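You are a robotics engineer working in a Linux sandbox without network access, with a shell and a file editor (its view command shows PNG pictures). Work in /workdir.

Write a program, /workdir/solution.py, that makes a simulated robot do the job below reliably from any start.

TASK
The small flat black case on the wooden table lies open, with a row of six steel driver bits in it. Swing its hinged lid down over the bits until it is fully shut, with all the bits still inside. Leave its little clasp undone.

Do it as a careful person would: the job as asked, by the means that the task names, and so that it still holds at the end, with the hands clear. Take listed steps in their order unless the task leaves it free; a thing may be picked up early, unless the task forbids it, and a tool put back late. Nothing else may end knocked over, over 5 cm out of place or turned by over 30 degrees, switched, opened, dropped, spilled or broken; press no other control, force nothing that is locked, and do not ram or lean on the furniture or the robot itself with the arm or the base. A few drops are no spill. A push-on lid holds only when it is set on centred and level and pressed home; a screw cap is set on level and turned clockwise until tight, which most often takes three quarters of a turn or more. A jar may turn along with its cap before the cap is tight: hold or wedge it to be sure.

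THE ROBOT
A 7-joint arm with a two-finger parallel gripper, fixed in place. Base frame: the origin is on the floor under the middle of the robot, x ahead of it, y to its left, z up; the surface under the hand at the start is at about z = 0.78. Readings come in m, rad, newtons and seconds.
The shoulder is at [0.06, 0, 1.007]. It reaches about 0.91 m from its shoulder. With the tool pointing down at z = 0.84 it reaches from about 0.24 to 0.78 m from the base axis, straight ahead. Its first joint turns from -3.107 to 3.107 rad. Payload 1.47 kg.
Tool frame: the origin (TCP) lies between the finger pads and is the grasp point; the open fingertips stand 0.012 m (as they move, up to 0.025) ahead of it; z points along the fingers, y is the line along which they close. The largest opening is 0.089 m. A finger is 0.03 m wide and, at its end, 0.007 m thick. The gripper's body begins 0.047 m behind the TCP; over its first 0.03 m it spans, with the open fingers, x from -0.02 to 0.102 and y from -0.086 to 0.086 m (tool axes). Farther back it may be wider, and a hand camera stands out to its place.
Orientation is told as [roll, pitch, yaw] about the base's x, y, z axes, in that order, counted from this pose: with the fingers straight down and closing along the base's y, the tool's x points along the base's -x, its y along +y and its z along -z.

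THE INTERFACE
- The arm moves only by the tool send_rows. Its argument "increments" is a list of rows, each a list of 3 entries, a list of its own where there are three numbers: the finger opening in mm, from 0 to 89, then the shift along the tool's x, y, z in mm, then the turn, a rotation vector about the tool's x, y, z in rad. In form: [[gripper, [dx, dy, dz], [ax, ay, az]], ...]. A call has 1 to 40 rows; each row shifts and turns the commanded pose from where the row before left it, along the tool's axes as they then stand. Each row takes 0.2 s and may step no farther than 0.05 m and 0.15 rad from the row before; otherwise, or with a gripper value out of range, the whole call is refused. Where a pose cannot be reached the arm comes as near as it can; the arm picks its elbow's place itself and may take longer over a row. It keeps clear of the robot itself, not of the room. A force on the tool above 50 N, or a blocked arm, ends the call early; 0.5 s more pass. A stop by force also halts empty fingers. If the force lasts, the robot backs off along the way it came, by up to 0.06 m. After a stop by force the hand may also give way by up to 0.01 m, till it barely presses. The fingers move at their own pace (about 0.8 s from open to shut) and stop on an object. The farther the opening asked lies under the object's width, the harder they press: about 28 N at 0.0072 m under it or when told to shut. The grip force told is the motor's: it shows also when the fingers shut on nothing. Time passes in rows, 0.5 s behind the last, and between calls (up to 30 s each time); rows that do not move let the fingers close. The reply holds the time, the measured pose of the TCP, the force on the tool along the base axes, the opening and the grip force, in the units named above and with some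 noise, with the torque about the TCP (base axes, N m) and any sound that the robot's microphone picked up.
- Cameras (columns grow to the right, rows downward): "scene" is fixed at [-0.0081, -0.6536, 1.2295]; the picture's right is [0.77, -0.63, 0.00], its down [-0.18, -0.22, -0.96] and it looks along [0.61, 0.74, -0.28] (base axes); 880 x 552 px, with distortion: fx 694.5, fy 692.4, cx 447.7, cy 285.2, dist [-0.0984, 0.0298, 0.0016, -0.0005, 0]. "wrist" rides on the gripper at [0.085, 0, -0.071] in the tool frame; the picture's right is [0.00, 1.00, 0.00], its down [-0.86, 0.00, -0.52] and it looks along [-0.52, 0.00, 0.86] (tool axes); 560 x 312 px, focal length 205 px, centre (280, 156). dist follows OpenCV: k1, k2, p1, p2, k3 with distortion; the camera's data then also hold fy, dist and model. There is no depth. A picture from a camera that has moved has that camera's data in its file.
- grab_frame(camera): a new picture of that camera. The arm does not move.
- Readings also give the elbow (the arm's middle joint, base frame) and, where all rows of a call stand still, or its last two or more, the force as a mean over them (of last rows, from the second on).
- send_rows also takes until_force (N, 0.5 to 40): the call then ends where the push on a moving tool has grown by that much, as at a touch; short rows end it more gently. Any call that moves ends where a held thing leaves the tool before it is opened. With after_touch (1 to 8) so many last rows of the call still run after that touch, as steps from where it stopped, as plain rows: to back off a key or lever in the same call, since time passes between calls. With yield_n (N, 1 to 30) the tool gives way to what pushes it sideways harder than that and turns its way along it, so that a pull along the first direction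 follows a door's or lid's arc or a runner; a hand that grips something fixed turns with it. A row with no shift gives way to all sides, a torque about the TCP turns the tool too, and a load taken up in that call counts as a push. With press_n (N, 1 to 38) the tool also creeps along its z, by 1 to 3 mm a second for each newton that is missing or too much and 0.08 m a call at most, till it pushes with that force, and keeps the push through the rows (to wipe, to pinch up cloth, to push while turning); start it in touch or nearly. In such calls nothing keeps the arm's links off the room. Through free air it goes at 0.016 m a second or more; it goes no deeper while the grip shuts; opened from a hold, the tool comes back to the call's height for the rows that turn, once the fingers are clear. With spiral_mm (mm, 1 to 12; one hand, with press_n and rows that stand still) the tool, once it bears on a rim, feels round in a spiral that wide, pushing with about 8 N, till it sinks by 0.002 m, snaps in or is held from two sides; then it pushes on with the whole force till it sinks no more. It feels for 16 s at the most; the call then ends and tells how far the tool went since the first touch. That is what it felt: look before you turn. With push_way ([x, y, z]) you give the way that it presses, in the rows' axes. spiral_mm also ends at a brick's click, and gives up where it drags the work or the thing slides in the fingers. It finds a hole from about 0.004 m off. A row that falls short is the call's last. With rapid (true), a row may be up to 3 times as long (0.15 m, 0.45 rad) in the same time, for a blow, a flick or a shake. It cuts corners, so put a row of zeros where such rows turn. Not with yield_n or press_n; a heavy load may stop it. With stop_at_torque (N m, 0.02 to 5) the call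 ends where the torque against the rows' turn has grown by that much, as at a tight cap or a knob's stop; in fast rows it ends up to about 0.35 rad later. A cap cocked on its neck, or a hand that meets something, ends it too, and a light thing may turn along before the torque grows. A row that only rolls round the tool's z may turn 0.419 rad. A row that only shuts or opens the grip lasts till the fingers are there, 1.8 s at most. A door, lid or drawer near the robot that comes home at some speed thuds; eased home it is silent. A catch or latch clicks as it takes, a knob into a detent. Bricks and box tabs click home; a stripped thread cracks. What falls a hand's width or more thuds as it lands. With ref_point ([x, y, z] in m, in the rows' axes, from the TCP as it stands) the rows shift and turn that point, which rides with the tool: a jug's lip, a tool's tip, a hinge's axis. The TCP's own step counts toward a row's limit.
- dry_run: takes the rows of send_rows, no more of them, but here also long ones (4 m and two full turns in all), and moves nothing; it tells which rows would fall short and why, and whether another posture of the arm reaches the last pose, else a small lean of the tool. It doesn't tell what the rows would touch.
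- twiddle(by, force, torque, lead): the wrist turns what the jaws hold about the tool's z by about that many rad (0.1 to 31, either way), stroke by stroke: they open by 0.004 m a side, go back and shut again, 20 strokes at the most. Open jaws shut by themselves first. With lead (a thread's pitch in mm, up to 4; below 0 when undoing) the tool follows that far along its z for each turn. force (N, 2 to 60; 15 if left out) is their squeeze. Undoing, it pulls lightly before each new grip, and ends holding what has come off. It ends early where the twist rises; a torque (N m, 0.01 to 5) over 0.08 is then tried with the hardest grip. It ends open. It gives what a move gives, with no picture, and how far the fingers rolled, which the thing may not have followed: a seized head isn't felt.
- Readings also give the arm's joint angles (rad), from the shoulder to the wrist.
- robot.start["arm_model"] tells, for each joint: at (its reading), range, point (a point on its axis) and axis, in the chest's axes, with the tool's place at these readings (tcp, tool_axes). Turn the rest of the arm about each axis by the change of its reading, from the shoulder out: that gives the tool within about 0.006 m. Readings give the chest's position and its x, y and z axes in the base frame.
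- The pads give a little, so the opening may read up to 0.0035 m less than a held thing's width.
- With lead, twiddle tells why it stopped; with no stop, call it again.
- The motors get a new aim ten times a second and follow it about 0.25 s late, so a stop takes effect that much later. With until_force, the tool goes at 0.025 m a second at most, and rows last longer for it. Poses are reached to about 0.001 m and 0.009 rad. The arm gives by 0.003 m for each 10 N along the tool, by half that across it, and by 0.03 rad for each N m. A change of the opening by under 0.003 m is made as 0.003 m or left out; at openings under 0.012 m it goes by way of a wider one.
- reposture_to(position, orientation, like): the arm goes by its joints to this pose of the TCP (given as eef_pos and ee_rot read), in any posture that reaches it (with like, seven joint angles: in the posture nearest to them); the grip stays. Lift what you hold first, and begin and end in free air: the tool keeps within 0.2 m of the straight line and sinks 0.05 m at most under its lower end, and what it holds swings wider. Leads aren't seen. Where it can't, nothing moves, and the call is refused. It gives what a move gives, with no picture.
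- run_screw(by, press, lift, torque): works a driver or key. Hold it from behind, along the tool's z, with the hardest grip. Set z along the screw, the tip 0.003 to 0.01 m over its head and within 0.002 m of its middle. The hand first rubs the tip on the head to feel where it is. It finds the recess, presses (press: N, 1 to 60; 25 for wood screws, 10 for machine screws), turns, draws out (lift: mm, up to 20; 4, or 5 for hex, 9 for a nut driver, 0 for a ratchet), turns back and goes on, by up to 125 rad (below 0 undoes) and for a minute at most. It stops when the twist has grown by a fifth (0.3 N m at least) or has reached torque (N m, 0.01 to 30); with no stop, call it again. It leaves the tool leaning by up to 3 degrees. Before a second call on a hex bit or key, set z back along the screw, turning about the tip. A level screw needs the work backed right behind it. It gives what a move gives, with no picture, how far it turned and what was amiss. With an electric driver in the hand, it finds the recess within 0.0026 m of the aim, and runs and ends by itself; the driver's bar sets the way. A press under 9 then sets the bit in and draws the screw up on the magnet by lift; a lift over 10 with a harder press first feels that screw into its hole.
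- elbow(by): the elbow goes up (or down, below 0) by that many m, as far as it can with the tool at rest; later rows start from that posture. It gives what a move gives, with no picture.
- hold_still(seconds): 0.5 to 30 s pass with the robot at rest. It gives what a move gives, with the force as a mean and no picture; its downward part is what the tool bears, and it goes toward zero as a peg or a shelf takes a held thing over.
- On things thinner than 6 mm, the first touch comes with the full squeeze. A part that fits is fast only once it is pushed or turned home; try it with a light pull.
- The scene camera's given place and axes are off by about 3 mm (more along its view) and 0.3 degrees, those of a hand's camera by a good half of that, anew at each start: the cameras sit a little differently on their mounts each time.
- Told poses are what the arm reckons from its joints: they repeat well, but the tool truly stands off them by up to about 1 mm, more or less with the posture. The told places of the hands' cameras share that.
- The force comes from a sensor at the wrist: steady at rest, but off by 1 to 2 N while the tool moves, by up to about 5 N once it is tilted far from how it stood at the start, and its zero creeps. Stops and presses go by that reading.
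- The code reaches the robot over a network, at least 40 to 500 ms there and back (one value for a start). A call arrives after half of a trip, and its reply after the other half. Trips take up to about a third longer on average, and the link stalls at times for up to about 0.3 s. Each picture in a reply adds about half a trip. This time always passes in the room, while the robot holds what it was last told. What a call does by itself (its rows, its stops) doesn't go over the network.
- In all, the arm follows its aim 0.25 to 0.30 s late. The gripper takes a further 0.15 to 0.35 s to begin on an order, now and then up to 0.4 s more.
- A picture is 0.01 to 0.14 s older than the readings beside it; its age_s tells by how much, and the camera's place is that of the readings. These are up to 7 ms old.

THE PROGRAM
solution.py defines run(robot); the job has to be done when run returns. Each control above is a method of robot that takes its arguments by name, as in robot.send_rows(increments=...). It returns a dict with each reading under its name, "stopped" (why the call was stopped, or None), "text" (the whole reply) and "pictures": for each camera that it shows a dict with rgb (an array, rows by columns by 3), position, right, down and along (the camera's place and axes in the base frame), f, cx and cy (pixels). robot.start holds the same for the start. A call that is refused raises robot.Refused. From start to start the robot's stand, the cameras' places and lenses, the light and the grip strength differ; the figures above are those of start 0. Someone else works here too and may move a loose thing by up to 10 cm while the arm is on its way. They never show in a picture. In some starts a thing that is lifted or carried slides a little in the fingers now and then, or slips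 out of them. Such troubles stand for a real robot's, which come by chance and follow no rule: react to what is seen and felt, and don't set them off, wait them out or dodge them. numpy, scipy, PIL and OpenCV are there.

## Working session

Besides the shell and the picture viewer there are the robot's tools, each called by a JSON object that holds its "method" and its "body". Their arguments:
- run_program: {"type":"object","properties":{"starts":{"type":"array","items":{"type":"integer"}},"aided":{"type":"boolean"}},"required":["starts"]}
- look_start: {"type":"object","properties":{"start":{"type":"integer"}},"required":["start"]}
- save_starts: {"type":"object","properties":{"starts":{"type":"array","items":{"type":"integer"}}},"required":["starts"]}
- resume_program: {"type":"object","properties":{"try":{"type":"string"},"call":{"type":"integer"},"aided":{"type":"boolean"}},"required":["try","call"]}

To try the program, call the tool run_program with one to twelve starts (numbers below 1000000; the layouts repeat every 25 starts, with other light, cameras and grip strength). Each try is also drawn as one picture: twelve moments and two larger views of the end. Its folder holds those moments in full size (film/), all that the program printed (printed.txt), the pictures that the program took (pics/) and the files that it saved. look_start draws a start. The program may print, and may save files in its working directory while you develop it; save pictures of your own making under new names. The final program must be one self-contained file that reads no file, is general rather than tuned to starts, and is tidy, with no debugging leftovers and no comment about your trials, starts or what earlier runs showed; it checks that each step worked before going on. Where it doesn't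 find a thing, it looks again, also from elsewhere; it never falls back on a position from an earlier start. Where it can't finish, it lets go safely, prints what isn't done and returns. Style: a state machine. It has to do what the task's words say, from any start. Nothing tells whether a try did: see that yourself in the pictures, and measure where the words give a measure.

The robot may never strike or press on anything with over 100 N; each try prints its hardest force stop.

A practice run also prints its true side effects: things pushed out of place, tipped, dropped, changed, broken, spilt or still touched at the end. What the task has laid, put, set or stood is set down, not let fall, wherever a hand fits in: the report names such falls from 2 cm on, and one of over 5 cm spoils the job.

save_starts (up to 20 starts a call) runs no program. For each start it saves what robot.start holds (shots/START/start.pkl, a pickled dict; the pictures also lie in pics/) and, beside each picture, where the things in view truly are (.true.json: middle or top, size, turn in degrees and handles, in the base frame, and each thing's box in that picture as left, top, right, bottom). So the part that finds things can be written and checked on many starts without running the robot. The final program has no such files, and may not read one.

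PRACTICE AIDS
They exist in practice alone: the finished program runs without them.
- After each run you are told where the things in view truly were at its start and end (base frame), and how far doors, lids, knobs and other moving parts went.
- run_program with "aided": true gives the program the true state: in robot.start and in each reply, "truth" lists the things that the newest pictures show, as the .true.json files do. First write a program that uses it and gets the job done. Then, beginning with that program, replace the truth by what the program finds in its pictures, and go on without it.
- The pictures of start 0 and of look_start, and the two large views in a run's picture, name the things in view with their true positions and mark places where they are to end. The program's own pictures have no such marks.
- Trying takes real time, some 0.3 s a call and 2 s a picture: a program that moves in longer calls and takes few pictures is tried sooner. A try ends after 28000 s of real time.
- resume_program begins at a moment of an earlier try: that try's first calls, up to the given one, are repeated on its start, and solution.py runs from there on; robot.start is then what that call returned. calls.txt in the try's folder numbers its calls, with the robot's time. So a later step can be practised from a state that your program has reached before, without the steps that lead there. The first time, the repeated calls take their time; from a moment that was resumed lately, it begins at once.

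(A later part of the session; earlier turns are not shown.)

View /workdir/runs/002_start1/pics/000_scene.png

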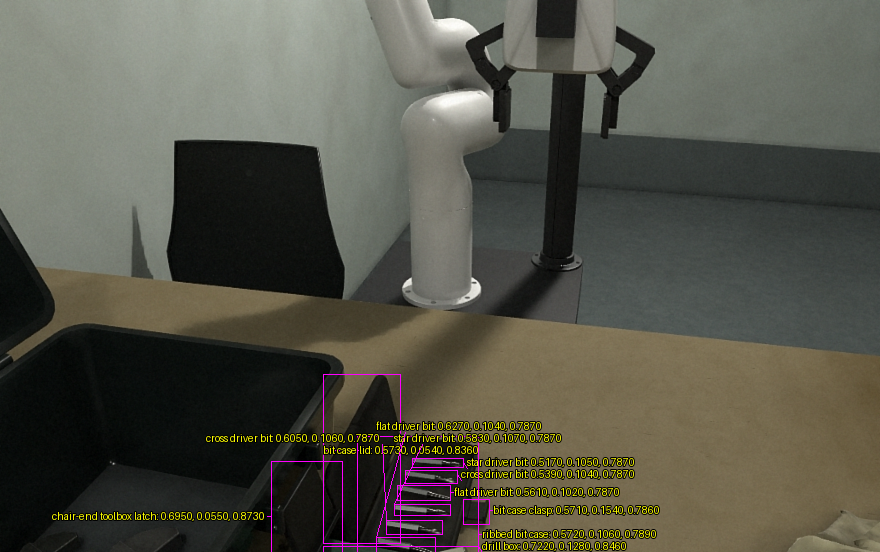

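View /workdir/runs/002_start1/pics/000_wrist.png

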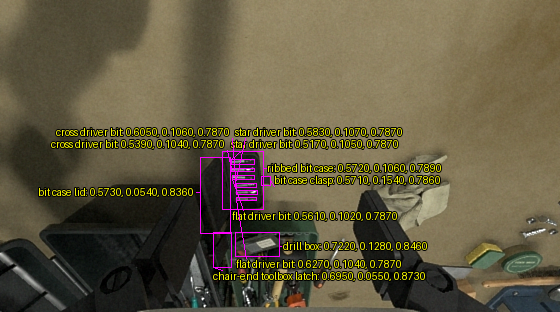

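```bash
cd /workdir; cat > survey.py <<'E'
import pickle,json,numpy as np,cv2
np.set_printoptions(precision=3,suppress=True)
S=[];W=[]
for s in range(25):
    d=pickle.load(open(f'shots/{s}/start.pkl','rb'))
    th={}
    for c in('scene','wrist'):
        for t in json.load(open(f'shots/{s}/pics/000_{c}.true.json'))['things']: th[t['name']]=t
    print(s,'eef',d['eef_pos'],d['ee_rot'],'chest',d['chest position'],'cam',d['pictures']['scene']['position'],d['pictures']['scene']['f'],d['pictures']['wrist']['f'],d['pictures']['scene']['rgb'].shape,d['pictures']['wrist']['rgb'].shape)
    for n,t in th.items():
        if 'driver bit' in n: continue
        print('    ',{k:v for k,v in t.items() if k!='box'})
    for c,L in(('scene',S),('wrist',W)):
        im=d['pictures'][c]['rgb'][:,:,::-1].copy()
        im=cv2.resize(im,(560,352) if c=='scene' else (560,312))
        cv2.putText(im,str(s),(5,25),0,0.9,(0,255,255),2);L.append(im)
for n,L in(('S',S),('W',W)):
    L+= [L[0]*0]*2
    for k in range(3):
        cv2.imwrite(f'pics/sv_{n}{k}.png',np.vstack([np.hstack(L[k*9+r*3:k*9+r*3+3]) for r in range(3)]))
E
python3 survey.py
```

```text
0 eef [0.3925, -0.3625, 1.0511] [0.0, 0.0, 0.001] chest [-0.0001, -0.0001, 1.007] cam [-0.008 -0.654  1.23 ] 694.5 205.3 (552, 880, 3) (312, 560, 3)
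     {'name': 'bit case lid', 'centre': [0.573, -0.046, 0.836], 'handles': [[0.573, -0.051, 0.875]], 'moves': 'turns', 'axis': [1.0, 0.03, 0.0], 'pivot': [0.573, -0.034, 0.798], 'now': 100.0, 'shut_open': [0.0, 100.0]}
1 eef [0.3629, 0.1846, 1.0913] [0.0, 0.0, 0.0] chest [0.0001, -0.0, 1.007] cam [1.029 0.232 1.233] 694.5 205.3 (552, 880, 3) (312, 560, 3)
     {'name': 'bit case lid', 'centre': [0.573, 0.054, 0.836], 'handles': [[0.573, 0.049, 0.875]], 'moves': 'turns', 'axis': [1.0, 0.03, 0.0], 'pivot': [0.573, 0.066, 0.798], 'now': 100.0, 'shut_open': [0.0, 100.0]}
     {'name': 'bit case clasp', 'centre': [0.571, 0.154, 0.786], 'handles': [[0.57, 0.162, 0.784]], 'moves': 'turns', 'axis': [-1.0, -0.03, 0.0], 'pivot': [0.571, 0.145, 0.788], 'now': 85.0, 'shut_open': [0.0, 85.0]}
     {'name': 'ribbed bit case', 'centre': [0.572, 0.106, 0.789], 'size': [0.082, 0.158, 0.018], 'yaw': 92.0, 'tilt': 0, 'foot_top_z': [0.78, 0.798]}
     {'name': 'chair-end toolbox latch', 'centre': [0.695, 0.055, 0.873], 'handles': [[0.695, 0.053, 0.854]], 'moves': 'turns', 'axis': [-1.0, 0.0, 0.0], 'pivot': [0.695, 0.048, 0.898], 'now': 165.0, 'shut_open': [0.0, 165.0]}
     {'name': 'drill box', 'centre': [0.722, 0.128, 0.846], 'size': [0.106, 0.045, 0.017], 'yaw': 117.0, 'tilt': 6, 'foot_top_z': [0.833, 0.859]}
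2 eef [0.4015, 0.352, 1.0802] [0.0, 0.0, 0.0] chest [0.0, -0.0001, 1.007] cam [1.062 0.41  1.225] 694.5 205.3 (552, 880, 3) (312, 560, 3)
     {'name': 'bit case lid', 'centre': [0.573, 0.004, 0.836], 'handles': [[0.573, -0.001, 0.875]], 'moves': 'turns', 'axis': [1.0, 0.03, 0.0], 'pivot': [0.573, 0.016, 0.798], 'now': 100.0, 'shut_open': [0.0, 100.0]}
     {'name': 'rag', 'centre': [0.621, 0.443, 0.793], 'corners': [[0.498, 0.485, 0.794], [0.549, 0.381, 0.787], [0.755, 0.374, 0.781], [0.75, 0.478, 0.788]], 'top_z': 0.827, 'own_corners': [[0.597, 0.382, 0.781], [0.498, 0.485, 0.794], [0.596, 0.465, 0.805], [0.755, 0.374, 0.781]], 'lies_open': 0.27}
     {'name': 'bit case clasp', 'centre': [0.571, 0.104, 0.786], 'handles': [[0.571, 0.112, 0.784]], 'moves': 'turns', 'axis': [-1.0, -0.03, 0.0], 'pivot': [0.571, 0.095, 0.788], 'now': 85.0, 'shut_open': [0.0, 85.0]}
     {'name': '12 mm chrome socket', 'centre': [0.709, 0.205, 0.807], 'size': [0.021, 0.018, 0.028], 'yaw': 92.0, 'tilt': 0, 'foot_top_z': [0.793, 0.821]}
     {'name': '11 mm chrome socket', 'centre': [0.709, 0.184, 0.807], 'size': [0.02, 0.017, 0.028], 'yaw': 92.0, 'tilt': 0, 'foot_top_z': [0.793, 0.821]}
3 eef [0.4269, 0.0074, 1.0896] [0.0, 0.0, 0.002] chest [0.0002, -0.0001, 1.0071] cam [1.057 0.112 1.17 ] 694.5 205.3 (552, 880, 3) (312, 560, 3)
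     {'name': 'bit case lid', 'centre': [0.573, -0.046, 0.836], 'handles': [[0.573, -0.051, 0.875]], 'moves': 'turns', 'axis': [1.0, 0.03, 0.0], 'pivot': [0.573, -0.034, 0.798], 'now': 100.0, 'shut_open': [0.0, 100.0]}
     {'name': 'ribbed bit case', 'centre': [0.572, 0.006, 0.789], 'size': [0.082, 0.158, 0.018], 'yaw': 92.0, 'tilt': 0, 'foot_top_z': [0.78, 0.798]}
     {'name': 'bit case clasp', 'centre': [0.571, 0.054, 0.786], 'handles': [[0.57, 0.062, 0.784]], 'moves': 'turns', 'axis': [-1.0, -0.03, 0.0], 'pivot': [0.571, 0.045, 0.788], 'now': 85.0, 'shut_open': [0.0, 85.0]}
     {'name': 'chair-end toolbox latch', 'centre': [0.695, -0.045, 0.873], 'handles': [[0.695, -0.047, 0.854]], 'moves': 'turns', 'axis': [-1.0, 0.0, 0.0], 'pivot': [0.695, -0.052, 0.898], 'now': 165.0, 'shut_open': [0.0, 165.0]}
     {'name': 'drill box', 'centre': [0.722, 0.028, 0.846], 'size': [0.106, 0.045, 0.017], 'yaw': 117.0, 'tilt': 6, 'foot_top_z': [0.833, 0.859]}
     {'name': 'cloth tape roll', 'centre': [0.728, -0.003, 0.809], 'size': [0.067, 0.064, 0.05], 'yaw': 90.0, 'tilt': 0, 'foot_top_z': [0.784, 0.834]}
     {'name': 'large adjustable wrench jaw', 'centre': [0.716, -0.145, 0.796], 'moves': 'slides', 'axis': [0.33, 0.94, 0.0], 'now': 0.032, 'shut_open': [0.0, 0.044]}
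     {'name': 'cable clip bag', 'centre': [0.797, -0.01, 0.841], 'size': [0.08, 0.057, 0.019], 'yaw': 179.0, 'tilt': 28, 'foot_top_z': [0.814, 0.868]}
4 eef [0.4525, 0.0768, 1.0358] [-0.005, 0.002, 0.004] chest [0.0, 0.0001, 1.007] cam [0.235 0.643 1.2  ] 694.5 205.3 (552, 880, 3) (312, 560, 3)
     {'name': 'bit case lid', 'centre': [0.573, 0.054, 0.836], 'handles': [[0.573, 0.049, 0.875]], 'moves': 'turns', 'axis': [1.0, 0.03, 0.0], 'pivot': [0.573, 0.066, 0.798], 'now': 100.0, 'shut_open': [0.0, 100.0]}
     {'name': 'ribbed bit case', 'centre': [0.572, 0.106, 0.789], 'size': [0.082, 0.158, 0.018], 'yaw': 92.0, 'tilt': 0, 'foot_top_z': [0.78, 0.798]}
     {'name': 'bit case clasp', 'centre': [0.571, 0.154, 0.786], 'handles': [[0.57, 0.162, 0.784]], 'moves': 'turns', 'axis': [-1.0, -0.03, 0.0], 'pivot': [0.571, 0.145, 0.788], 'now': 85.0, 'shut_open': [0.0, 85.0]}
     {'name': 'chair-end toolbox latch', 'centre': [0.695, 0.055, 0.873], 'handles': [[0.695, 0.053, 0.854]], 'moves': 'turns', 'axis': [-1.0, 0.0, 0.0], 'pivot': [0.695, 0.048, 0.898], 'now': 165.0, 'shut_open': [0.0, 165.0]}
     {'name': 'drill box', 'centre': [0.722, 0.128, 0.846], 'size': [0.106, 0.045, 0.017], 'yaw': 117.0, 'tilt': 6, 'foot_top_z': [0.833, 0.859]}
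     {'name': '8 mm chrome socket', 'centre': [0.711, 0.171, 0.807], 'size': [0.017, 0.015, 0.028], 'yaw': 92.0, 'tilt': 0, 'foot_top_z': [0.793, 0.821]}
     {'name': 'cloth tape roll', 'centre': [0.728, 0.097, 0.809], 'size': [0.067, 0.064, 0.05], 'yaw': 90.0, 'tilt': 0, 'foot_top_z': [0.784, 0.834]}
     {'name': '9 mm chrome socket', 'centre': [0.711, 0.192, 0.807], 'size': [0.017, 0.015, 0.028], 'yaw': 92.0, 'tilt': 0, 'foot_top_z': [0.793, 0.821]}
     {'name': '10 mm chrome socket', 'centre': [0.71, 0.213, 0.807], 'size': [0.018, 0.016, 0.028], 'yaw': 92.0, 'tilt': 0, 'foot_top_z': [0.793, 0.821]}
     {'name': 'large adjustable wrench jaw', 'centre': [0.716, -0.045, 0.796], 'moves': 'slides', 'axis': [0.33, 0.94, 0.0], 'now': 0.032, 'shut_open': [0.0, 0.044]}
5 eef [0.3633, 0.052, 1.0977] [0.0, 0.0, 0.0] chest [0.0003, -0.0, 1.0072] cam [0.799 0.519 1.229] 694.5 205.3 (552, 880, 3) (312, 560, 3)
     {'name': 'bit case lid', 'centre': [0.573, 0.004, 0.836], 'handles': [[0.573, -0.001, 0.875]], 'moves': 'turns', 'axis': [1.0, 0.03, 0.0], 'pivot': [0.573, 0.016, 0.798], 'now': 100.0, 'shut_open': [0.0, 100.0]}
     {'name': 'ribbed bit case', 'centre': [0.572, 0.056, 0.789], 'size': [0.082, 0.158, 0.018], 'yaw': 92.0, 'tilt': 0, 'foot_top_z': [0.78, 0.798]}
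     {'name': 'bit case clasp', 'centre': [0.571, 0.104, 0.786], 'handles': [[0.57, 0.112, 0.784]], 'moves': 'turns', 'axis': [-1.0, -0.03, 0.0], 'pivot': [0.571, 0.095, 0.788], 'now': 85.0, 'shut_open': [0.0, 85.0]}
     {'name': 'chair-end toolbox latch', 'centre': [0.695, 0.005, 0.873], 'handles': [[0.695, 0.003, 0.854]], 'moves': 'turns', 'axis': [-1.0, 0.0, 0.0], 'pivot': [0.695, -0.002, 0.898], 'now': 165.0, 'shut_open': [0.0, 165.0]}
     {'name': 'drill box', 'centre': [0.722, 0.078, 0.846], 'size': [0.106, 0.045, 0.017], 'yaw': 117.0, 'tilt': 6, 'foot_top_z': [0.833, 0.859]}
6 eef [0.318, -0.2996, 1.1039] [0.0, 0.0, 0.0] chest [0.0, 0.0, 1.0071] cam [0.819 0.425 1.195] 694.5 205.3 (552, 880, 3) (312, 560, 3)
     {'name': 'bit case lid', 'centre': [0.573, -0.046, 0.836], 'handles': [[0.573, -0.051, 0.875]], 'moves': 'turns', 'axis': [1.0, 0.03, 0.0], 'pivot': [0.573, -0.034, 0.798], 'now': 100.0, 'shut_open': [0.0, 100.0]}
7 eef [0.3938, 0.0857, 1.0821] [0.0, 0.0, 0.002] chest [-0.0001, 0.0001, 1.007] cam [0.102 0.607 1.091] 694.5 205.3 (552, 880, 3) (312, 560, 3)
     {'name': 'bit case lid', 'centre': [0.573, 0.054, 0.836], 'handles': [[0.573, 0.049, 0.875]], 'moves': 'turns', 'axis': [1.0, 0.03, 0.0], 'pivot': [0.573, 0.066, 0.798], 'now': 100.0, 'shut_open': [0.0, 100.0]}
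     {'name': 'ribbed bit case', 'centre': [0.572, 0.106, 0.789], 'size': [0.082, 0.158, 0.018], 'yaw': 92.0, 'tilt': 0, 'foot_top_z': [0.78, 0.798]}
     {'name': 'bit case clasp', 'centre': [0.571, 0.154, 0.786], 'handles': [[0.57, 0.162, 0.784]], 'moves': 'turns', 'axis': [-1.0, -0.03, 0.0], 'pivot': [0.571, 0.145, 0.788], 'now': 85.0, 'shut_open': [0.0, 85.0]}
     {'name': 'chair-end toolbox latch', 'centre': [0.695, 0.055, 0.873], 'handles': [[0.695, 0.053, 0.854]], 'moves': 'turns', 'axis': [-1.0, 0.0, 0.0], 'pivot': [0.695, 0.048, 0.898], 'now': 165.0, 'shut_open': [0.0, 165.0]}
     {'name': 'drill box', 'centre': [0.722, 0.128, 0.846], 'size': [0.106, 0.045, 0.017], 'yaw': 117.0, 'tilt': 6, 'foot_top_z': [0.833, 0.859]}
     {'name': 'cloth tape roll', 'centre': [0.728, 0.097, 0.809], 'size': [0.067, 0.064, 0.05], 'yaw': 90.0, 'tilt': 0, 'foot_top_z': [0.784, 0.834]}
8 eef [0.3885, -0.0506, 1.1098] [0.0, 0.002, 0.002] chest [-0.0, -0.0001, 1.0069] cam [0.104 0.502 1.236] 694.5 205.3 (552, 880, 3) (312, 560, 3)
     {'name': 'bit case lid', 'centre': [0.573, 0.004, 0.836], 'handles': [[0.573, -0.001, 0.875]], 'moves': 'turns', 'axis': [1.0, 0.03, 0.0], 'pivot': [0.573, 0.016, 0.798], 'now': 100.0, 'shut_open': [0.0, 100.0]}
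     {'name': 'ribbed bit case', 'centre': [0.572, 0.056, 0.789], 'size': [0.082, 0.158, 0.018], 'yaw': 92.0, 'tilt': 0, 'foot_top_z': [0.78, 0.798]}
     {'name': 'chair-end toolbox latch', 'centre': [0.695, 0.005, 0.873], 'handles': [[0.695, 0.003, 0.854]], 'moves': 'turns', 'axis': [-1.0, 0.0, 0.0], 'pivot': [0.695, -0.002, 0.898], 'now': 165.0, 'shut_open': [0.0, 165.0]}
     {'name': 'bit case clasp', 'centre': [0.571, 0.104, 0.786], 'handles': [[0.57, 0.112, 0.784]], 'moves': 'turns', 'axis': [-1.0, -0.03, 0.0], 'pivot': [0.571, 0.095, 0.788], 'now': 85.0, 'shut_open': [0.0, 85.0]}
     {'name': 'drill box', 'centre': [0.722, 0.078, 0.846], 'size': [0.106, 0.045, 0.017], 'yaw': 117.0, 'tilt': 6, 'foot_top_z': [0.833, 0.859]}
9 eef [0.4367, -0.1381, 1.0967] [0.0, 0.0, 0.0] chest [0.0, 0.0001, 1.007] cam [0.163 0.49  1.214] 694.5 205.3 (552, 880, 3) (312, 560, 3)
     {'name': 'bit case lid', 'centre': [0.573, -0.046, 0.836], 'handles': [[0.573, -0.051, 0.875]], 'moves': 'turns', 'axis': [1.0, 0.03, 0.0], 'pivot': [0.573, -0.034, 0.798], 'now': 100.0, 'shut_open': [0.0, 100.0]}
     {'name': 'chair-end toolbox latch', 'centre': [0.695, -0.045, 0.873], 'handles': [[0.695, -0.047, 0.854]], 'moves': 'turns', 'axis': [-1.0, 0.0, 0.0], 'pivot': [0.695, -0.052, 0.898], 'now': 165.0, 'shut_open': [0.0, 165.0]}
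     {'name': 'ribbed bit case', 'centre': [0.572, 0.006, 0.789], 'size': [0.082, 0.158, 0.018], 'yaw': 92.0, 'tilt': 0, 'foot_top_z': [0.78, 0.798]}
     {'name': 'bit case clasp', 'centre': [0.571, 0.054, 0.786], 'handles': [[0.57, 0.062, 0.784]], 'moves': 'turns', 'axis': [-1.0, -0.03, 0.0], 'pivot': [0.571, 0.045, 0.788], 'now': 85.0, 'shut_open': [0.0, 85.0]}
     {'name': 'large adjustable wrench jaw', 'centre': [0.716, -0.145, 0.796], 'moves': 'slides', 'axis': [0.33, 0.94, 0.0], 'now': 0.032, 'shut_open': [0.0, 0.044]}
     {'name': 'drill box', 'centre': [0.722, 0.028, 0.846], 'size': [0.106, 0.045, 0.017], 'yaw': 117.0, 'tilt': 6, 'foot_top_z': [0.833, 0.859]}
     {'name': 'cloth tape roll', 'centre': [0.728, -0.003, 0.809], 'size': [0.067, 0.064, 0.05], 'yaw': 90.0, 'tilt': 0, 'foot_top_z': [0.784, 0.834]}
     {'name': 'large adjustable wrench worm', 'centre': [0.744, -0.167, 0.796], 'handles': [[0.744, -0.167, 0.796]], 'moves': 'turns', 'axis': [-0.33, -0.94, 0.0], 'pivot': [0.744, -0.167, 0.796], 'now': 1858.1, 'shut_open': [0.0, 2555.0]}
     {'name': 'medium adjustable wrench jaw', 'centre': [0.728, -0.241, 0.794], 'moves': 'slides', 'axis': [0.32, 0.95, 0.0], 'now': 0.0208, 'shut_open': [0.0, 0.035]}
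10 eef [0.4371, 0.0217, 1.0398] [0.0, 0.0, 0.0] chest [0.0002, -0.0001, 1.007] cam [ 0.207 -0.475  1.203] 694.5 205.3 (552, 880, 3) (312, 560, 3)
     {'name': 'bit case lid', 'centre': [0.573, 0.054, 0.836], 'handles': [[0.573, 0.049, 0.875]], 'moves': 'turns', 'axis': [1.0, 0.03, 0.0], 'pivot': [0.573, 0.066, 0.798], 'now': 100.0, 'shut_open': [0.0, 100.0]}
     {'name': 'ribbed bit case', 'centre': [0.572, 0.106, 0.789], 'size': [0.082, 0.158, 0.018], 'yaw': 92.0, 'tilt': 0, 'foot_top_z': [0.78, 0.798]}
     {'name': 'chair-end toolbox latch', 'centre': [0.695, 0.055, 0.873], 'handles': [[0.695, 0.053, 0.854]], 'moves': 'turns', 'axis': [-1.0, 0.0, 0.0], 'pivot': [0.695, 0.048, 0.898], 'now': 165.0, 'shut_open': [0.0, 165.0]}
     {'name': 'bit case clasp', 'centre': [0.571, 0.154, 0.786], 'handles': [[0.57, 0.162, 0.784]], 'moves': 'turns', 'axis': [-1.0, -0.03, 0.0], 'pivot': [0.571, 0.145, 0.788], 'now': 85.0, 'shut_open': [0.0, 85.0]}
     {'name': 'drill box', 'centre': [0.722, 0.128, 0.846], 'size': [0.106, 0.045, 0.017], 'yaw': 117.0, 'tilt': 6, 'foot_top_z': [0.833, 0.859]}
     {'name': 'cloth tape roll', 'centre': [0.728, 0.097, 0.809], 'size': [0.067, 0.064, 0.05], 'yaw': 90.0, 'tilt': 0, 'foot_top_z': [0.784, 0.834]}
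     {'name': 'large adjustable wrench worm', 'centre': [0.744, -0.067, 0.796], 'handles': [[0.744, -0.067, 0.796]], 'moves': 'turns', 'axis': [-0.33, -0.94, 0.0], 'pivot': [0.744, -0.067, 0.796], 'now': 1858.1, 'shut_open': [0.0, 2555.0]}
     {'name': 'cable clip bag', 'centre': [0.797, 0.09, 0.841], 'size': [0.08, 0.057, 0.019], 'yaw': 179.0, 'tilt': 28, 'foot_top_z': [0.814, 0.868]}
     {'name': 'rivet box', 'centre': [0.763, 0.179, 0.797], 'size': [0.088, 0.046, 0.026], 'yaw': 85.0, 'tilt': 0, 'foot_top_z': [0.784, 0.81]}
     {'name': 'screw box', 'centre': [0.803, 0.096, 0.802], 'size': [0.062, 0.056, 0.036], 'yaw': -180.0, 'tilt': 0, 'foot_top_z': [0.784, 0.82]}
11 eef [0.4369, -0.1529, 1.0673] [0.0, 0.0, 0.0] chest [-0.0001, -0.0, 1.007] cam [1.004 0.236 1.234] 694.5 205.3 (552, 880, 3) (312, 560, 3)
     {'name': 'bit case lid', 'centre': [0.573, 0.004, 0.836], 'handles': [[0.573, -0.001, 0.875]], 'moves': 'turns', 'axis': [1.0, 0.03, 0.0], 'pivot': [0.573, 0.016, 0.798], 'now': 100.0, 'shut_open': [0.0, 100.0]}
     {'name': 'chair-end toolbox latch', 'centre': [0.695, 0.004, 0.873], 'handles': [[0.695, 0.003, 0.854]], 'moves': 'turns', 'axis': [-1.0, 0.0, 0.0], 'pivot': [0.695, -0.002, 0.898], 'now': 165.0, 'shut_open': [0.0, 165.0]}
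     {'name': 'ribbed bit case', 'centre': [0.572, 0.056, 0.789], 'size': [0.082, 0.158, 0.018], 'yaw': 92.0, 'tilt': 0, 'foot_top_z': [0.78, 0.798]}
     {'name': 'large adjustable wrench jaw', 'centre': [0.716, -0.095, 0.796], 'moves': 'slides', 'axis': [0.33, 0.94, 0.0], 'now': 0.032, 'shut_open': [0.0, 0.044]}
     {'name': 'medium adjustable wrench jaw', 'centre': [0.728, -0.192, 0.794], 'moves': 'slides', 'axis': [0.32, 0.95, 0.0], 'now': 0.0208, 'shut_open': [0.0, 0.035]}
     {'name': 'bit case clasp', 'centre': [0.571, 0.104, 0.786], 'handles': [[0.571, 0.112, 0.784]], 'moves': 'turns', 'axis': [-1.0, -0.03, 0.0], 'pivot': [0.571, 0.095, 0.788], 'now': 85.0, 'shut_open': [0.0, 85.0]}
     {'name': 'large adjustable wrench worm', 'centre': [0.744, -0.117, 0.796], 'handles': [[0.744, -0.117, 0.796]], 'moves': 'turns', 'axis': [-0.33, -0.94, 0.0], 'pivot': [0.744, -0.117, 0.796], 'now': 1858.1, 'shut_open': [0.0, 2555.0]}
< truncated lines 85-105 >
...: [0.728, -0.141, 0.794], 'moves': 'slides', 'axis': [0.32, 0.95, 0.0], 'now': 0.0208, 'shut_open': [0.0, 0.035]}
     {'name': 'medium adjustable wrench worm', 'centre': [0.752, -0.154, 0.793], 'handles': [[0.752, -0.154, 0.793]], 'moves': 'turns', 'axis': [-0.32, -0.95, 0.0], 'pivot': [0.752, -0.154, 0.793], 'now': 1509.7, 'shut_open': [0.0, 2555.0]}
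     {'name': 'large adjustable wrench jaw', 'centre': [0.716, -0.045, 0.796], 'moves': 'slides', 'axis': [0.33, 0.94, 0.0], 'now': 0.032, 'shut_open': [0.0, 0.044]}
     {'name': 'large adjustable wrench worm', 'centre': [0.744, -0.067, 0.796], 'handles': [[0.744, -0.067, 0.796]], 'moves': 'turns', 'axis': [-0.33, -0.94, 0.0], 'pivot': [0.744, -0.067, 0.796], 'now': 1858.1, 'shut_open': [0.0, 2555.0]}
15 eef [0.3994, 0.3545, 1.05] [0.002, 0.0, 0.0] chest [0.0001, 0.0, 1.0069] cam [0.998 0.531 1.231] 694.5 205.3 (552, 880, 3) (312, 560, 3)
     {'name': 'bit case lid', 'centre': [0.573, 0.004, 0.836], 'handles': [[0.573, -0.001, 0.875]], 'moves': 'turns', 'axis': [1.0, 0.03, 0.0], 'pivot': [0.573, 0.016, 0.798], 'now': 100.0, 'shut_open': [0.0, 100.0]}
     {'name': 'rag', 'centre': [0.621, 0.443, 0.793], 'corners': [[0.498, 0.485, 0.794], [0.549, 0.381, 0.787], [0.755, 0.374, 0.781], [0.75, 0.478, 0.788]], 'top_z': 0.827, 'own_corners': [[0.597, 0.382, 0.781], [0.498, 0.485, 0.794], [0.596, 0.465, 0.805], [0.755, 0.374, 0.781]], 'lies_open': 0.27}
     {'name': 'bit case clasp', 'centre': [0.571, 0.104, 0.786], 'handles': [[0.571, 0.112, 0.784]], 'moves': 'turns', 'axis': [-1.0, -0.03, 0.0], 'pivot': [0.571, 0.095, 0.788], 'now': 85.0, 'shut_open': [0.0, 85.0]}
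     {'name': '12 mm chrome socket', 'centre': [0.709, 0.205, 0.807], 'size': [0.021, 0.018, 0.028], 'yaw': 92.0, 'tilt': 0, 'foot_top_z': [0.793, 0.821]}
     {'name': '11 mm chrome socket', 'centre': [0.709, 0.184, 0.807], 'size': [0.02, 0.017, 0.028], 'yaw': 92.0, 'tilt': 0, 'foot_top_z': [0.793, 0.821]}
     {'name': 'ribbed bit case', 'centre': [0.572, 0.056, 0.789], 'size': [0.082, 0.158, 0.018], 'yaw': 92.0, 'tilt': 0, 'foot_top_z': [0.78, 0.798]}
     {'name': '10 mm chrome socket', 'centre': [0.71, 0.163, 0.807], 'size': [0.018, 0.016, 0.028], 'yaw': 92.0, 'tilt': 0, 'foot_top_z': [0.793, 0.821]}
     {'name': '9 mm chrome socket', 'centre': [0.711, 0.142, 0.807], 'size': [0.017, 0.015, 0.028], 'yaw': 92.0, 'tilt': 0, 'foot_top_z': [0.793, 0.821]}
     {'name': 'socket rail', 'centre': [0.71, 0.163, 0.792], 'size': [0.108, 0.026, 0.017], 'yaw': 92.0, 'tilt': 0, 'foot_top_z': [0.784, 0.801]}
16 eef [0.2951, 0.3697, 1.0095] [-0.002, 0.0, 0.002] chest [-0.0001, 0.0001, 1.0069] cam [1.094 0.371 1.104] 694.5 205.3 (552, 880, 3) (312, 560, 3)
     {'name': 'bit case lid', 'centre': [0.573, 0.054, 0.836], 'handles': [[0.573, 0.049, 0.875]], 'moves': 'turns', 'axis': [1.0, 0.03, 0.0], 'pivot': [0.573, 0.066, 0.798], 'now': 100.0, 'shut_open': [0.0, 100.0]}
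     {'name': 'rag', 'centre': [0.621, 0.494, 0.793], 'corners': [[0.498, 0.535, 0.794], [0.549, 0.431, 0.787], [0.755, 0.425, 0.781], [0.749, 0.528, 0.788]], 'top_z': 0.827, 'own_corners': [[0.597, 0.432, 0.781], [0.498, 0.535, 0.794], [0.596, 0.515, 0.805], [0.755, 0.425, 0.781]], 'lies_open': 0.27}
     {'name': 'bit case clasp', 'centre': [0.571, 0.154, 0.786], 'handles': [[0.57, 0.162, 0.784]], 'moves': 'turns', 'axis': [-1.0, -0.03, 0.0], 'pivot': [0.571, 0.145, 0.788], 'now': 85.0, 'shut_open': [0.0, 85.0]}
     {'name': 'ribbed bit case', 'centre': [0.572, 0.106, 0.789], 'size': [0.082, 0.158, 0.018], 'yaw': 92.0, 'tilt': 0, 'foot_top_z': [0.78, 0.798]}
17 eef [0.2293, 0.2814, 1.0458] [0.0, 0.0, 0.0] chest [-0.0001, -0.0001, 1.0071] cam [0.94  0.518 1.236] 694.5 205.3 (552, 880, 3) (312, 560, 3)
     {'name': 'bit case lid', 'centre': [0.573, 0.004, 0.836], 'handles': [[0.573, -0.001, 0.875]], 'moves': 'turns', 'axis': [1.0, 0.03, 0.0], 'pivot': [0.573, 0.016, 0.798], 'now': 100.0, 'shut_open': [0.0, 100.0]}
18 eef [0.3854, 0.091, 1.0849] [-0.002, 0.0, 0.005] chest [-0.0001, -0.0002, 1.007] cam [0.984 0.384 1.078] 694.5 205.3 (552, 880, 3) (312, 560, 3)
     {'name': 'bit case lid', 'centre': [0.573, 0.004, 0.836], 'handles': [[0.573, -0.001, 0.875]], 'moves': 'turns', 'axis': [1.0, 0.03, 0.0], 'pivot': [0.573, 0.016, 0.798], 'now': 100.0, 'shut_open': [0.0, 100.0]}
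     {'name': 'bit case clasp', 'centre': [0.571, 0.104, 0.786], 'handles': [[0.57, 0.112, 0.784]], 'moves': 'turns', 'axis': [-1.0, -0.03, 0.0], 'pivot': [0.571, 0.095, 0.788], 'now': 85.0, 'shut_open': [0.0, 85.0]}
     {'name': 'ribbed bit case', 'centre': [0.572, 0.056, 0.789], 'size': [0.082, 0.158, 0.018], 'yaw': 92.0, 'tilt': 0, 'foot_top_z': [0.78, 0.798]}
     {'name': 'chair-end toolbox latch', 'centre': [0.695, 0.005, 0.873], 'handles': [[0.695, 0.003, 0.854]], 'moves': 'turns', 'axis': [-1.0, 0.0, 0.0], 'pivot': [0.695, -0.002, 0.898], 'now': 165.0, 'shut_open': [0.0, 165.0]}
     {'name': 'drill box', 'centre': [0.722, 0.078, 0.846], 'size': [0.106, 0.045, 0.017], 'yaw': 117.0, 'tilt': 6, 'foot_top_z': [0.833, 0.859]}
     {'name': 'cloth tape roll', 'centre': [0.728, 0.047, 0.809], 'size': [0.067, 0.064, 0.05], 'yaw': 90.0, 'tilt': 0, 'foot_top_z': [0.784, 0.834]}
19 eef [0.4429, -0.133, 1.0618] [0.0, 0.0, 0.0] chest [0.0, 0.0002, 1.007] cam [0.817 0.516 1.098] 694.5 205.3 (552, 880, 3) (312, 560, 3)
     {'name': 'bit case lid', 'centre': [0.573, 0.004, 0.836], 'handles': [[0.573, -0.001, 0.875]], 'moves': 'turns', 'axis': [1.0, 0.03, 0.0], 'pivot': [0.573, 0.016, 0.798], 'now': 100.0, 'shut_open': [0.0, 100.0]}
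     {'name': 'chair-end toolbox latch', 'centre': [0.695, 0.005, 0.873], 'handles': [[0.695, 0.003, 0.854]], 'moves': 'turns', 'axis': [-1.0, 0.0, 0.0], 'pivot': [0.695, -0.002, 0.898], 'now': 165.0, 'shut_open': [0.0, 165.0]}
     {'name': 'ribbed bit case', 'centre': [0.572, 0.056, 0.789], 'size': [0.082, 0.158, 0.018], 'yaw': 92.0, 'tilt': 0, 'foot_top_z': [0.78, 0.798]}
     {'name': 'large adjustable wrench jaw', 'centre': [0.716, -0.095, 0.796], 'moves': 'slides', 'axis': [0.33, 0.94, 0.0], 'now': 0.032, 'shut_open': [0.0, 0.044]}
     {'name': 'bit case clasp', 'centre': [0.571, 0.104, 0.786], 'handles': [[0.57, 0.112, 0.784]], 'moves': 'turns', 'axis': [-1.0, -0.03, 0.0], 'pivot': [0.571, 0.095, 0.788], 'now': 85.0, 'shut_open': [0.0, 85.0]}
     {'name': 'medium adjustable wrench jaw', 'centre': [0.728, -0.191, 0.794], 'moves': 'slides', 'axis': [0.32, 0.95, 0.0], 'now': 0.0208, 'shut_open': [0.0, 0.035]}
     {'name': 'large adjustable wrench worm', 'centre': [0.744, -0.117, 0.796], 'handles': [[0.744, -0.117, 0.796]], 'moves': 'turns', 'axis': [-0.33, -0.94, 0.0], 'pivot': [0.744, -0.117, 0.796], 'now': 1858.1, 'shut_open': [0.0, 2555.0]}
     {'name': 'drill box', 'centre': [0.722, 0.078, 0.846], 'size': [0.106, 0.045, 0.017], 'yaw': 117.0, 'tilt': 6, 'foot_top_z': [0.833, 0.859]}
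     {'name': 'cloth tape roll', 'centre': [0.728, 0.047, 0.809], 'size': [0.067, 0.064, 0.05], 'yaw': 90.0, 'tilt': 0, 'foot_top_z': [0.784, 0.834]}
20 eef [0.4502, 0.2873, 1.0324] [0.0, -0.002, 0.0] chest [0.0, -0.0001, 1.0069] cam [ 0.055 -0.408  1.128] 694.5 205.3 (552, 880, 3) (312, 560, 3)
     {'name': 'bit case lid', 'centre': [0.573, 0.004, 0.836], 'handles': [[0.573, -0.001, 0.875]], 'moves': 'turns', 'axis': [1.0, 0.03, 0.0], 'pivot': [0.573, 0.016, 0.798], 'now': 100.0, 'shut_open': [0.0, 100.0]}
     {'name': 'bit case clasp', 'centre': [0.571, 0.104, 0.786], 'handles': [[0.571, 0.112, 0.784]], 'moves': 'turns', 'axis': [-1.0, -0.03, 0.0], 'pivot': [0.571, 0.095, 0.788], 'now': 85.0, 'shut_open': [0.0, 85.0]}
     {'name': 'rag', 'centre': [0.621, 0.443, 0.793], 'corners': [[0.498, 0.485, 0.794], [0.549, 0.381, 0.787], [0.755, 0.374, 0.781], [0.75, 0.478, 0.788]], 'top_z': 0.827, 'own_corners': [[0.597, 0.382, 0.781], [0.498, 0.485, 0.794], [0.596, 0.465, 0.805], [0.755, 0.374, 0.781]], 'lies_open': 0.27}
     {'name': 'ribbed bit case', 'centre': [0.572, 0.056, 0.789], 'size': [0.082, 0.158, 0.018], 'yaw': 92.0, 'tilt': 0, 'foot_top_z': [0.78, 0.798]}
     {'name': 'drill box', 'centre': [0.722, 0.078, 0.846], 'size': [0.106, 0.045, 0.017], 'yaw': 117.0, 'tilt': 6, 'foot_top_z': [0.833, 0.859]}
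     {'name': 'chair-end toolbox latch', 'centre': [0.695, 0.004, 0.873], 'handles': [[0.695, 0.003, 0.854]], 'moves': 'turns', 'axis': [-1.0, 0.0, 0.0], 'pivot': [0.695, -0.002, 0.898], 'now': 165.0, 'shut_open': [0.0, 165.0]}
     {'name': 'rivet box', 'centre': [0.763, 0.129, 0.797], 'size': [0.088, 0.046, 0.026], 'yaw': 85.0, 'tilt': 0, 'foot_top_z': [0.784, 0.81]}
     {'name': 'cloth tape roll', 'centre': [0.728, 0.047, 0.809], 'size': [0.067, 0.064, 0.05], 'yaw': 90.0, 'tilt': 0, 'foot_top_z': [0.784, 0.834]}
     {'name': 'rubber mallet', 'centre': [0.907, 0.136, 0.828], 'size': [0.315, 0.1, 0.06], 'yaw': 173.0, 'tilt': 5, 'foot_top_z': [0.783, 0.872]}
21 eef [0.4006, 0.2992, 1.0458] [0.0, 0.0, 0.0] chest [-0.0001, 0.0001, 1.007] cam [0.887 0.633 1.175] 694.5 205.3 (552, 880, 3) (312, 560, 3)
     {'name': 'bit case lid', 'centre': [0.573, 0.004, 0.836], 'handles': [[0.573, -0.001, 0.875]], 'moves': 'turns', 'axis': [1.0, 0.03, 0.0], 'pivot': [0.573, 0.016, 0.798], 'now': 100.0, 'shut_open': [0.0, 100.0]}
     {'name': 'rag', 'centre': [0.621, 0.444, 0.793], 'corners': [[0.498, 0.485, 0.794], [0.549, 0.381, 0.787], [0.755, 0.375, 0.781], [0.75, 0.478, 0.788]], 'top_z': 0.827, 'own_corners': [[0.597, 0.382, 0.781], [0.498, 0.485, 0.794], [0.596, 0.465, 0.805], [0.755, 0.375, 0.781]], 'lies_open': 0.27}
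     {'name': 'bit case clasp', 'centre': [0.571, 0.104, 0.786], 'handles': [[0.57, 0.112, 0.784]], 'moves': 'turns', 'axis': [-1.0, -0.03, 0.0], 'pivot': [0.571, 0.095, 0.788], 'now': 85.0, 'shut_open': [0.0, 85.0]}
     {'name': 'ribbed bit case', 'centre': [0.572, 0.056, 0.789], 'size': [0.082, 0.158, 0.018], 'yaw': 92.0, 'tilt': 0, 'foot_top_z': [0.78, 0.798]}
     {'name': '12 mm chrome socket', 'centre': [0.708, 0.205, 0.807], 'size': [0.021, 0.018, 0.028], 'yaw': 92.0, 'tilt': 0, 'foot_top_z': [0.793, 0.821]}
     {'name': '11 mm chrome socket', 'centre': [0.709, 0.184, 0.807], 'size': [0.02, 0.017, 0.028], 'yaw': 92.0, 'tilt': 0, 'foot_top_z': [0.793, 0.821]}
     {'name': '10 mm chrome socket', 'centre': [0.71, 0.163, 0.807], 'size': [0.018, 0.016, 0.028], 'yaw': 92.0, 'tilt': 0, 'foot_top_z': [0.793, 0.821]}
     {'name': '9 mm chrome socket', 'centre': [0.711, 0.142, 0.807], 'size': [0.017, 0.015, 0.028], 'yaw': 92.0, 'tilt': 0, 'foot_top_z': [0.793, 0.821]}
     {'name': 'socket rail', 'centre': [0.71, 0.163, 0.792], 'size': [0.108, 0.026, 0.017], 'yaw': 92.0, 'tilt': 0, 'foot_top_z': [0.784, 0.801]}
     {'name': '8 mm chrome socket', 'centre': [0.711, 0.121, 0.807], 'size': [0.017, 0.015, 0.028], 'yaw': 92.0, 'tilt': 0, 'foot_top_z': [0.793, 0.821]}
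22 eef [0.4054, 0.3411, 1.1018] [0.002, 0.0, 0.0] chest [-0.0001, 0.0001, 1.0069] cam [0.815 0.739 1.134] 694.5 205.3 (552, 880, 3) (312, 560, 3)
     {'name': 'bit case lid', 'centre': [0.573, 0.004, 0.836], 'handles': [[0.573, -0.001, 0.875]], 'moves': 'turns', 'axis': [1.0, 0.03, 0.0], 'pivot': [0.573, 0.016, 0.798], 'now': 100.0, 'shut_open': [0.0, 100.0]}
     {'name': 'rag', 'centre': [0.621, 0.444, 0.793], 'corners': [[0.498, 0.485, 0.794], [0.549, 0.381, 0.787], [0.755, 0.375, 0.781], [0.75, 0.478, 0.788]], 'top_z': 0.827, 'own_corners': [[0.597, 0.382, 0.781], [0.498, 0.485, 0.794], [0.596, 0.465, 0.805], [0.755, 0.375, 0.781]], 'lies_open': 0.27}
     {'name': 'bit case clasp', 'centre': [0.571, 0.104, 0.786], 'handles': [[0.57, 0.112, 0.784]], 'moves': 'turns', 'axis': [-1.0, -0.03, 0.0], 'pivot': [0.571, 0.095, 0.788], 'now': 85.0, 'shut_open': [0.0, 85.0]}
23 eef [0.3911, -0.0188, 1.1074] [0.002, 0.002, 0.0] chest [-0.0, 0.0003, 1.0069] cam [0.093 0.529 1.204] 694.5 205.3 (552, 880, 3) (312, 560, 3)
     {'name': 'bit case lid', 'centre': [0.573, 0.004, 0.836], 'handles': [[0.573, -0.001, 0.875]], 'moves': 'turns', 'axis': [1.0, 0.03, 0.0], 'pivot': [0.573, 0.016, 0.798], 'now': 100.0, 'shut_open': [0.0, 100.0]}
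     {'name': 'ribbed bit case', 'centre': [0.572, 0.056, 0.789], 'size': [0.082, 0.158, 0.018], 'yaw': 92.0, 'tilt': 0, 'foot_top_z': [0.78, 0.798]}
     {'name': 'chair-end toolbox latch', 'centre': [0.695, 0.004, 0.873], 'handles': [[0.695, 0.003, 0.854]], 'moves': 'turns', 'axis': [-1.0, 0.0, 0.0], 'pivot': [0.695, -0.002, 0.898], 'now': 165.0, 'shut_open': [0.0, 165.0]}
     {'name': 'bit case clasp', 'centre': [0.571, 0.104, 0.786], 'handles': [[0.571, 0.112, 0.784]], 'moves': 'turns', 'axis': [-1.0, -0.03, 0.0], 'pivot': [0.571, 0.095, 0.788], 'now': 85.0, 'shut_open': [0.0, 85.0]}
     {'name': 'drill box', 'centre': [0.722, 0.078, 0.846], 'size': [0.106, 0.045, 0.017], 'yaw': 117.0, 'tilt': 6, 'foot_top_z': [0.833, 0.859]}
24 eef [0.4645, 0.1416, 1.0496] [0.0, 0.0, 0.002] chest [0.0001, 0.0001, 1.0069] cam [ 0.17  -0.52   1.077] 694.5 205.3 (552, 880, 3) (312, 560, 3)
     {'name': 'bit case lid', 'centre': [0.573, 0.004, 0.836], 'handles': [[0.573, -0.001, 0.875]], 'moves': 'turns', 'axis': [1.0, 0.03, 0.0], 'pivot': [0.573, 0.016, 0.798], 'now': 100.0, 'shut_open': [0.0, 100.0]}
     {'name': 'bit case clasp', 'centre': [0.571, 0.104, 0.786], 'handles': [[0.57, 0.112, 0.784]], 'moves': 'turns', 'axis': [-1.0, -0.03, 0.0], 'pivot': [0.571, 0.095, 0.788], 'now': 85.0, 'shut_open': [0.0, 85.0]}
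     {'name': 'ribbed bit case', 'centre': [0.572, 0.056, 0.789], 'size': [0.082, 0.158, 0.018], 'yaw': 92.0, 'tilt': 0, 'foot_top_z': [0.78, 0.798]}
     {'name': 'chair-end toolbox latch', 'centre': [0.695, 0.005, 0.873], 'handles': [[0.695, 0.003, 0.854]], 'moves': 'turns', 'axis': [-1.0, 0.0, 0.0], 'pivot': [0.695, -0.002, 0.898], 'now': 165.0, 'shut_open': [0.0, 165.0]}
     {'name': 'drill box', 'centre': [0.722, 0.078, 0.846], 'size': [0.106, 0.045, 0.017], 'yaw': 117.0, 'tilt': 6, 'foot_top_z': [0.833, 0.859]}
     {'name': 'cloth tape roll', 'centre': [0.728, 0.047, 0.809], 'size': [0.067, 0.064, 0.05], 'yaw': 90.0, 'tilt': 0, 'foot_top_z': [0.784, 0.834]}
     {'name': 'rivet box', 'centre': [0.763, 0.129, 0.797], 'size': [0.088, 0.046, 0.026], 'yaw': 85.0, 'tilt': 0, 'foot_top_z': [0.784, 0.81]}
     {'name': 'cable clip bag', 'centre': [0.797, 0.04, 0.841], 'size': [0.08, 0.057, 0.019], 'yaw': 179.0, 'tilt': 28, 'foot_top_z': [0.814, 0.868]}
     {'name': 'rubber mallet', 'centre': [0.907, 0.137, 0.828], 'size': [0.315, 0.1, 0.06], 'yaw': 173.0, 'tilt': 5, 'foot_top_z': [0.783, 0.872]}
     {'name': 'rag', 'centre': [0.621, 0.444, 0.793], 'corners': [[0.498, 0.485, 0.794], [0.549, 0.381, 0.787], [0.755, 0.375, 0.781], [0.75, 0.478, 0.788]], 'top_z': 0.827, 'own_corners': [[0.597, 0.382, 0.781], [0.498, 0.485, 0.794], [0.596, 0.465, 0.805], [0.755, 0.375, 0.781]], 'lies_open': 0.27}
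```

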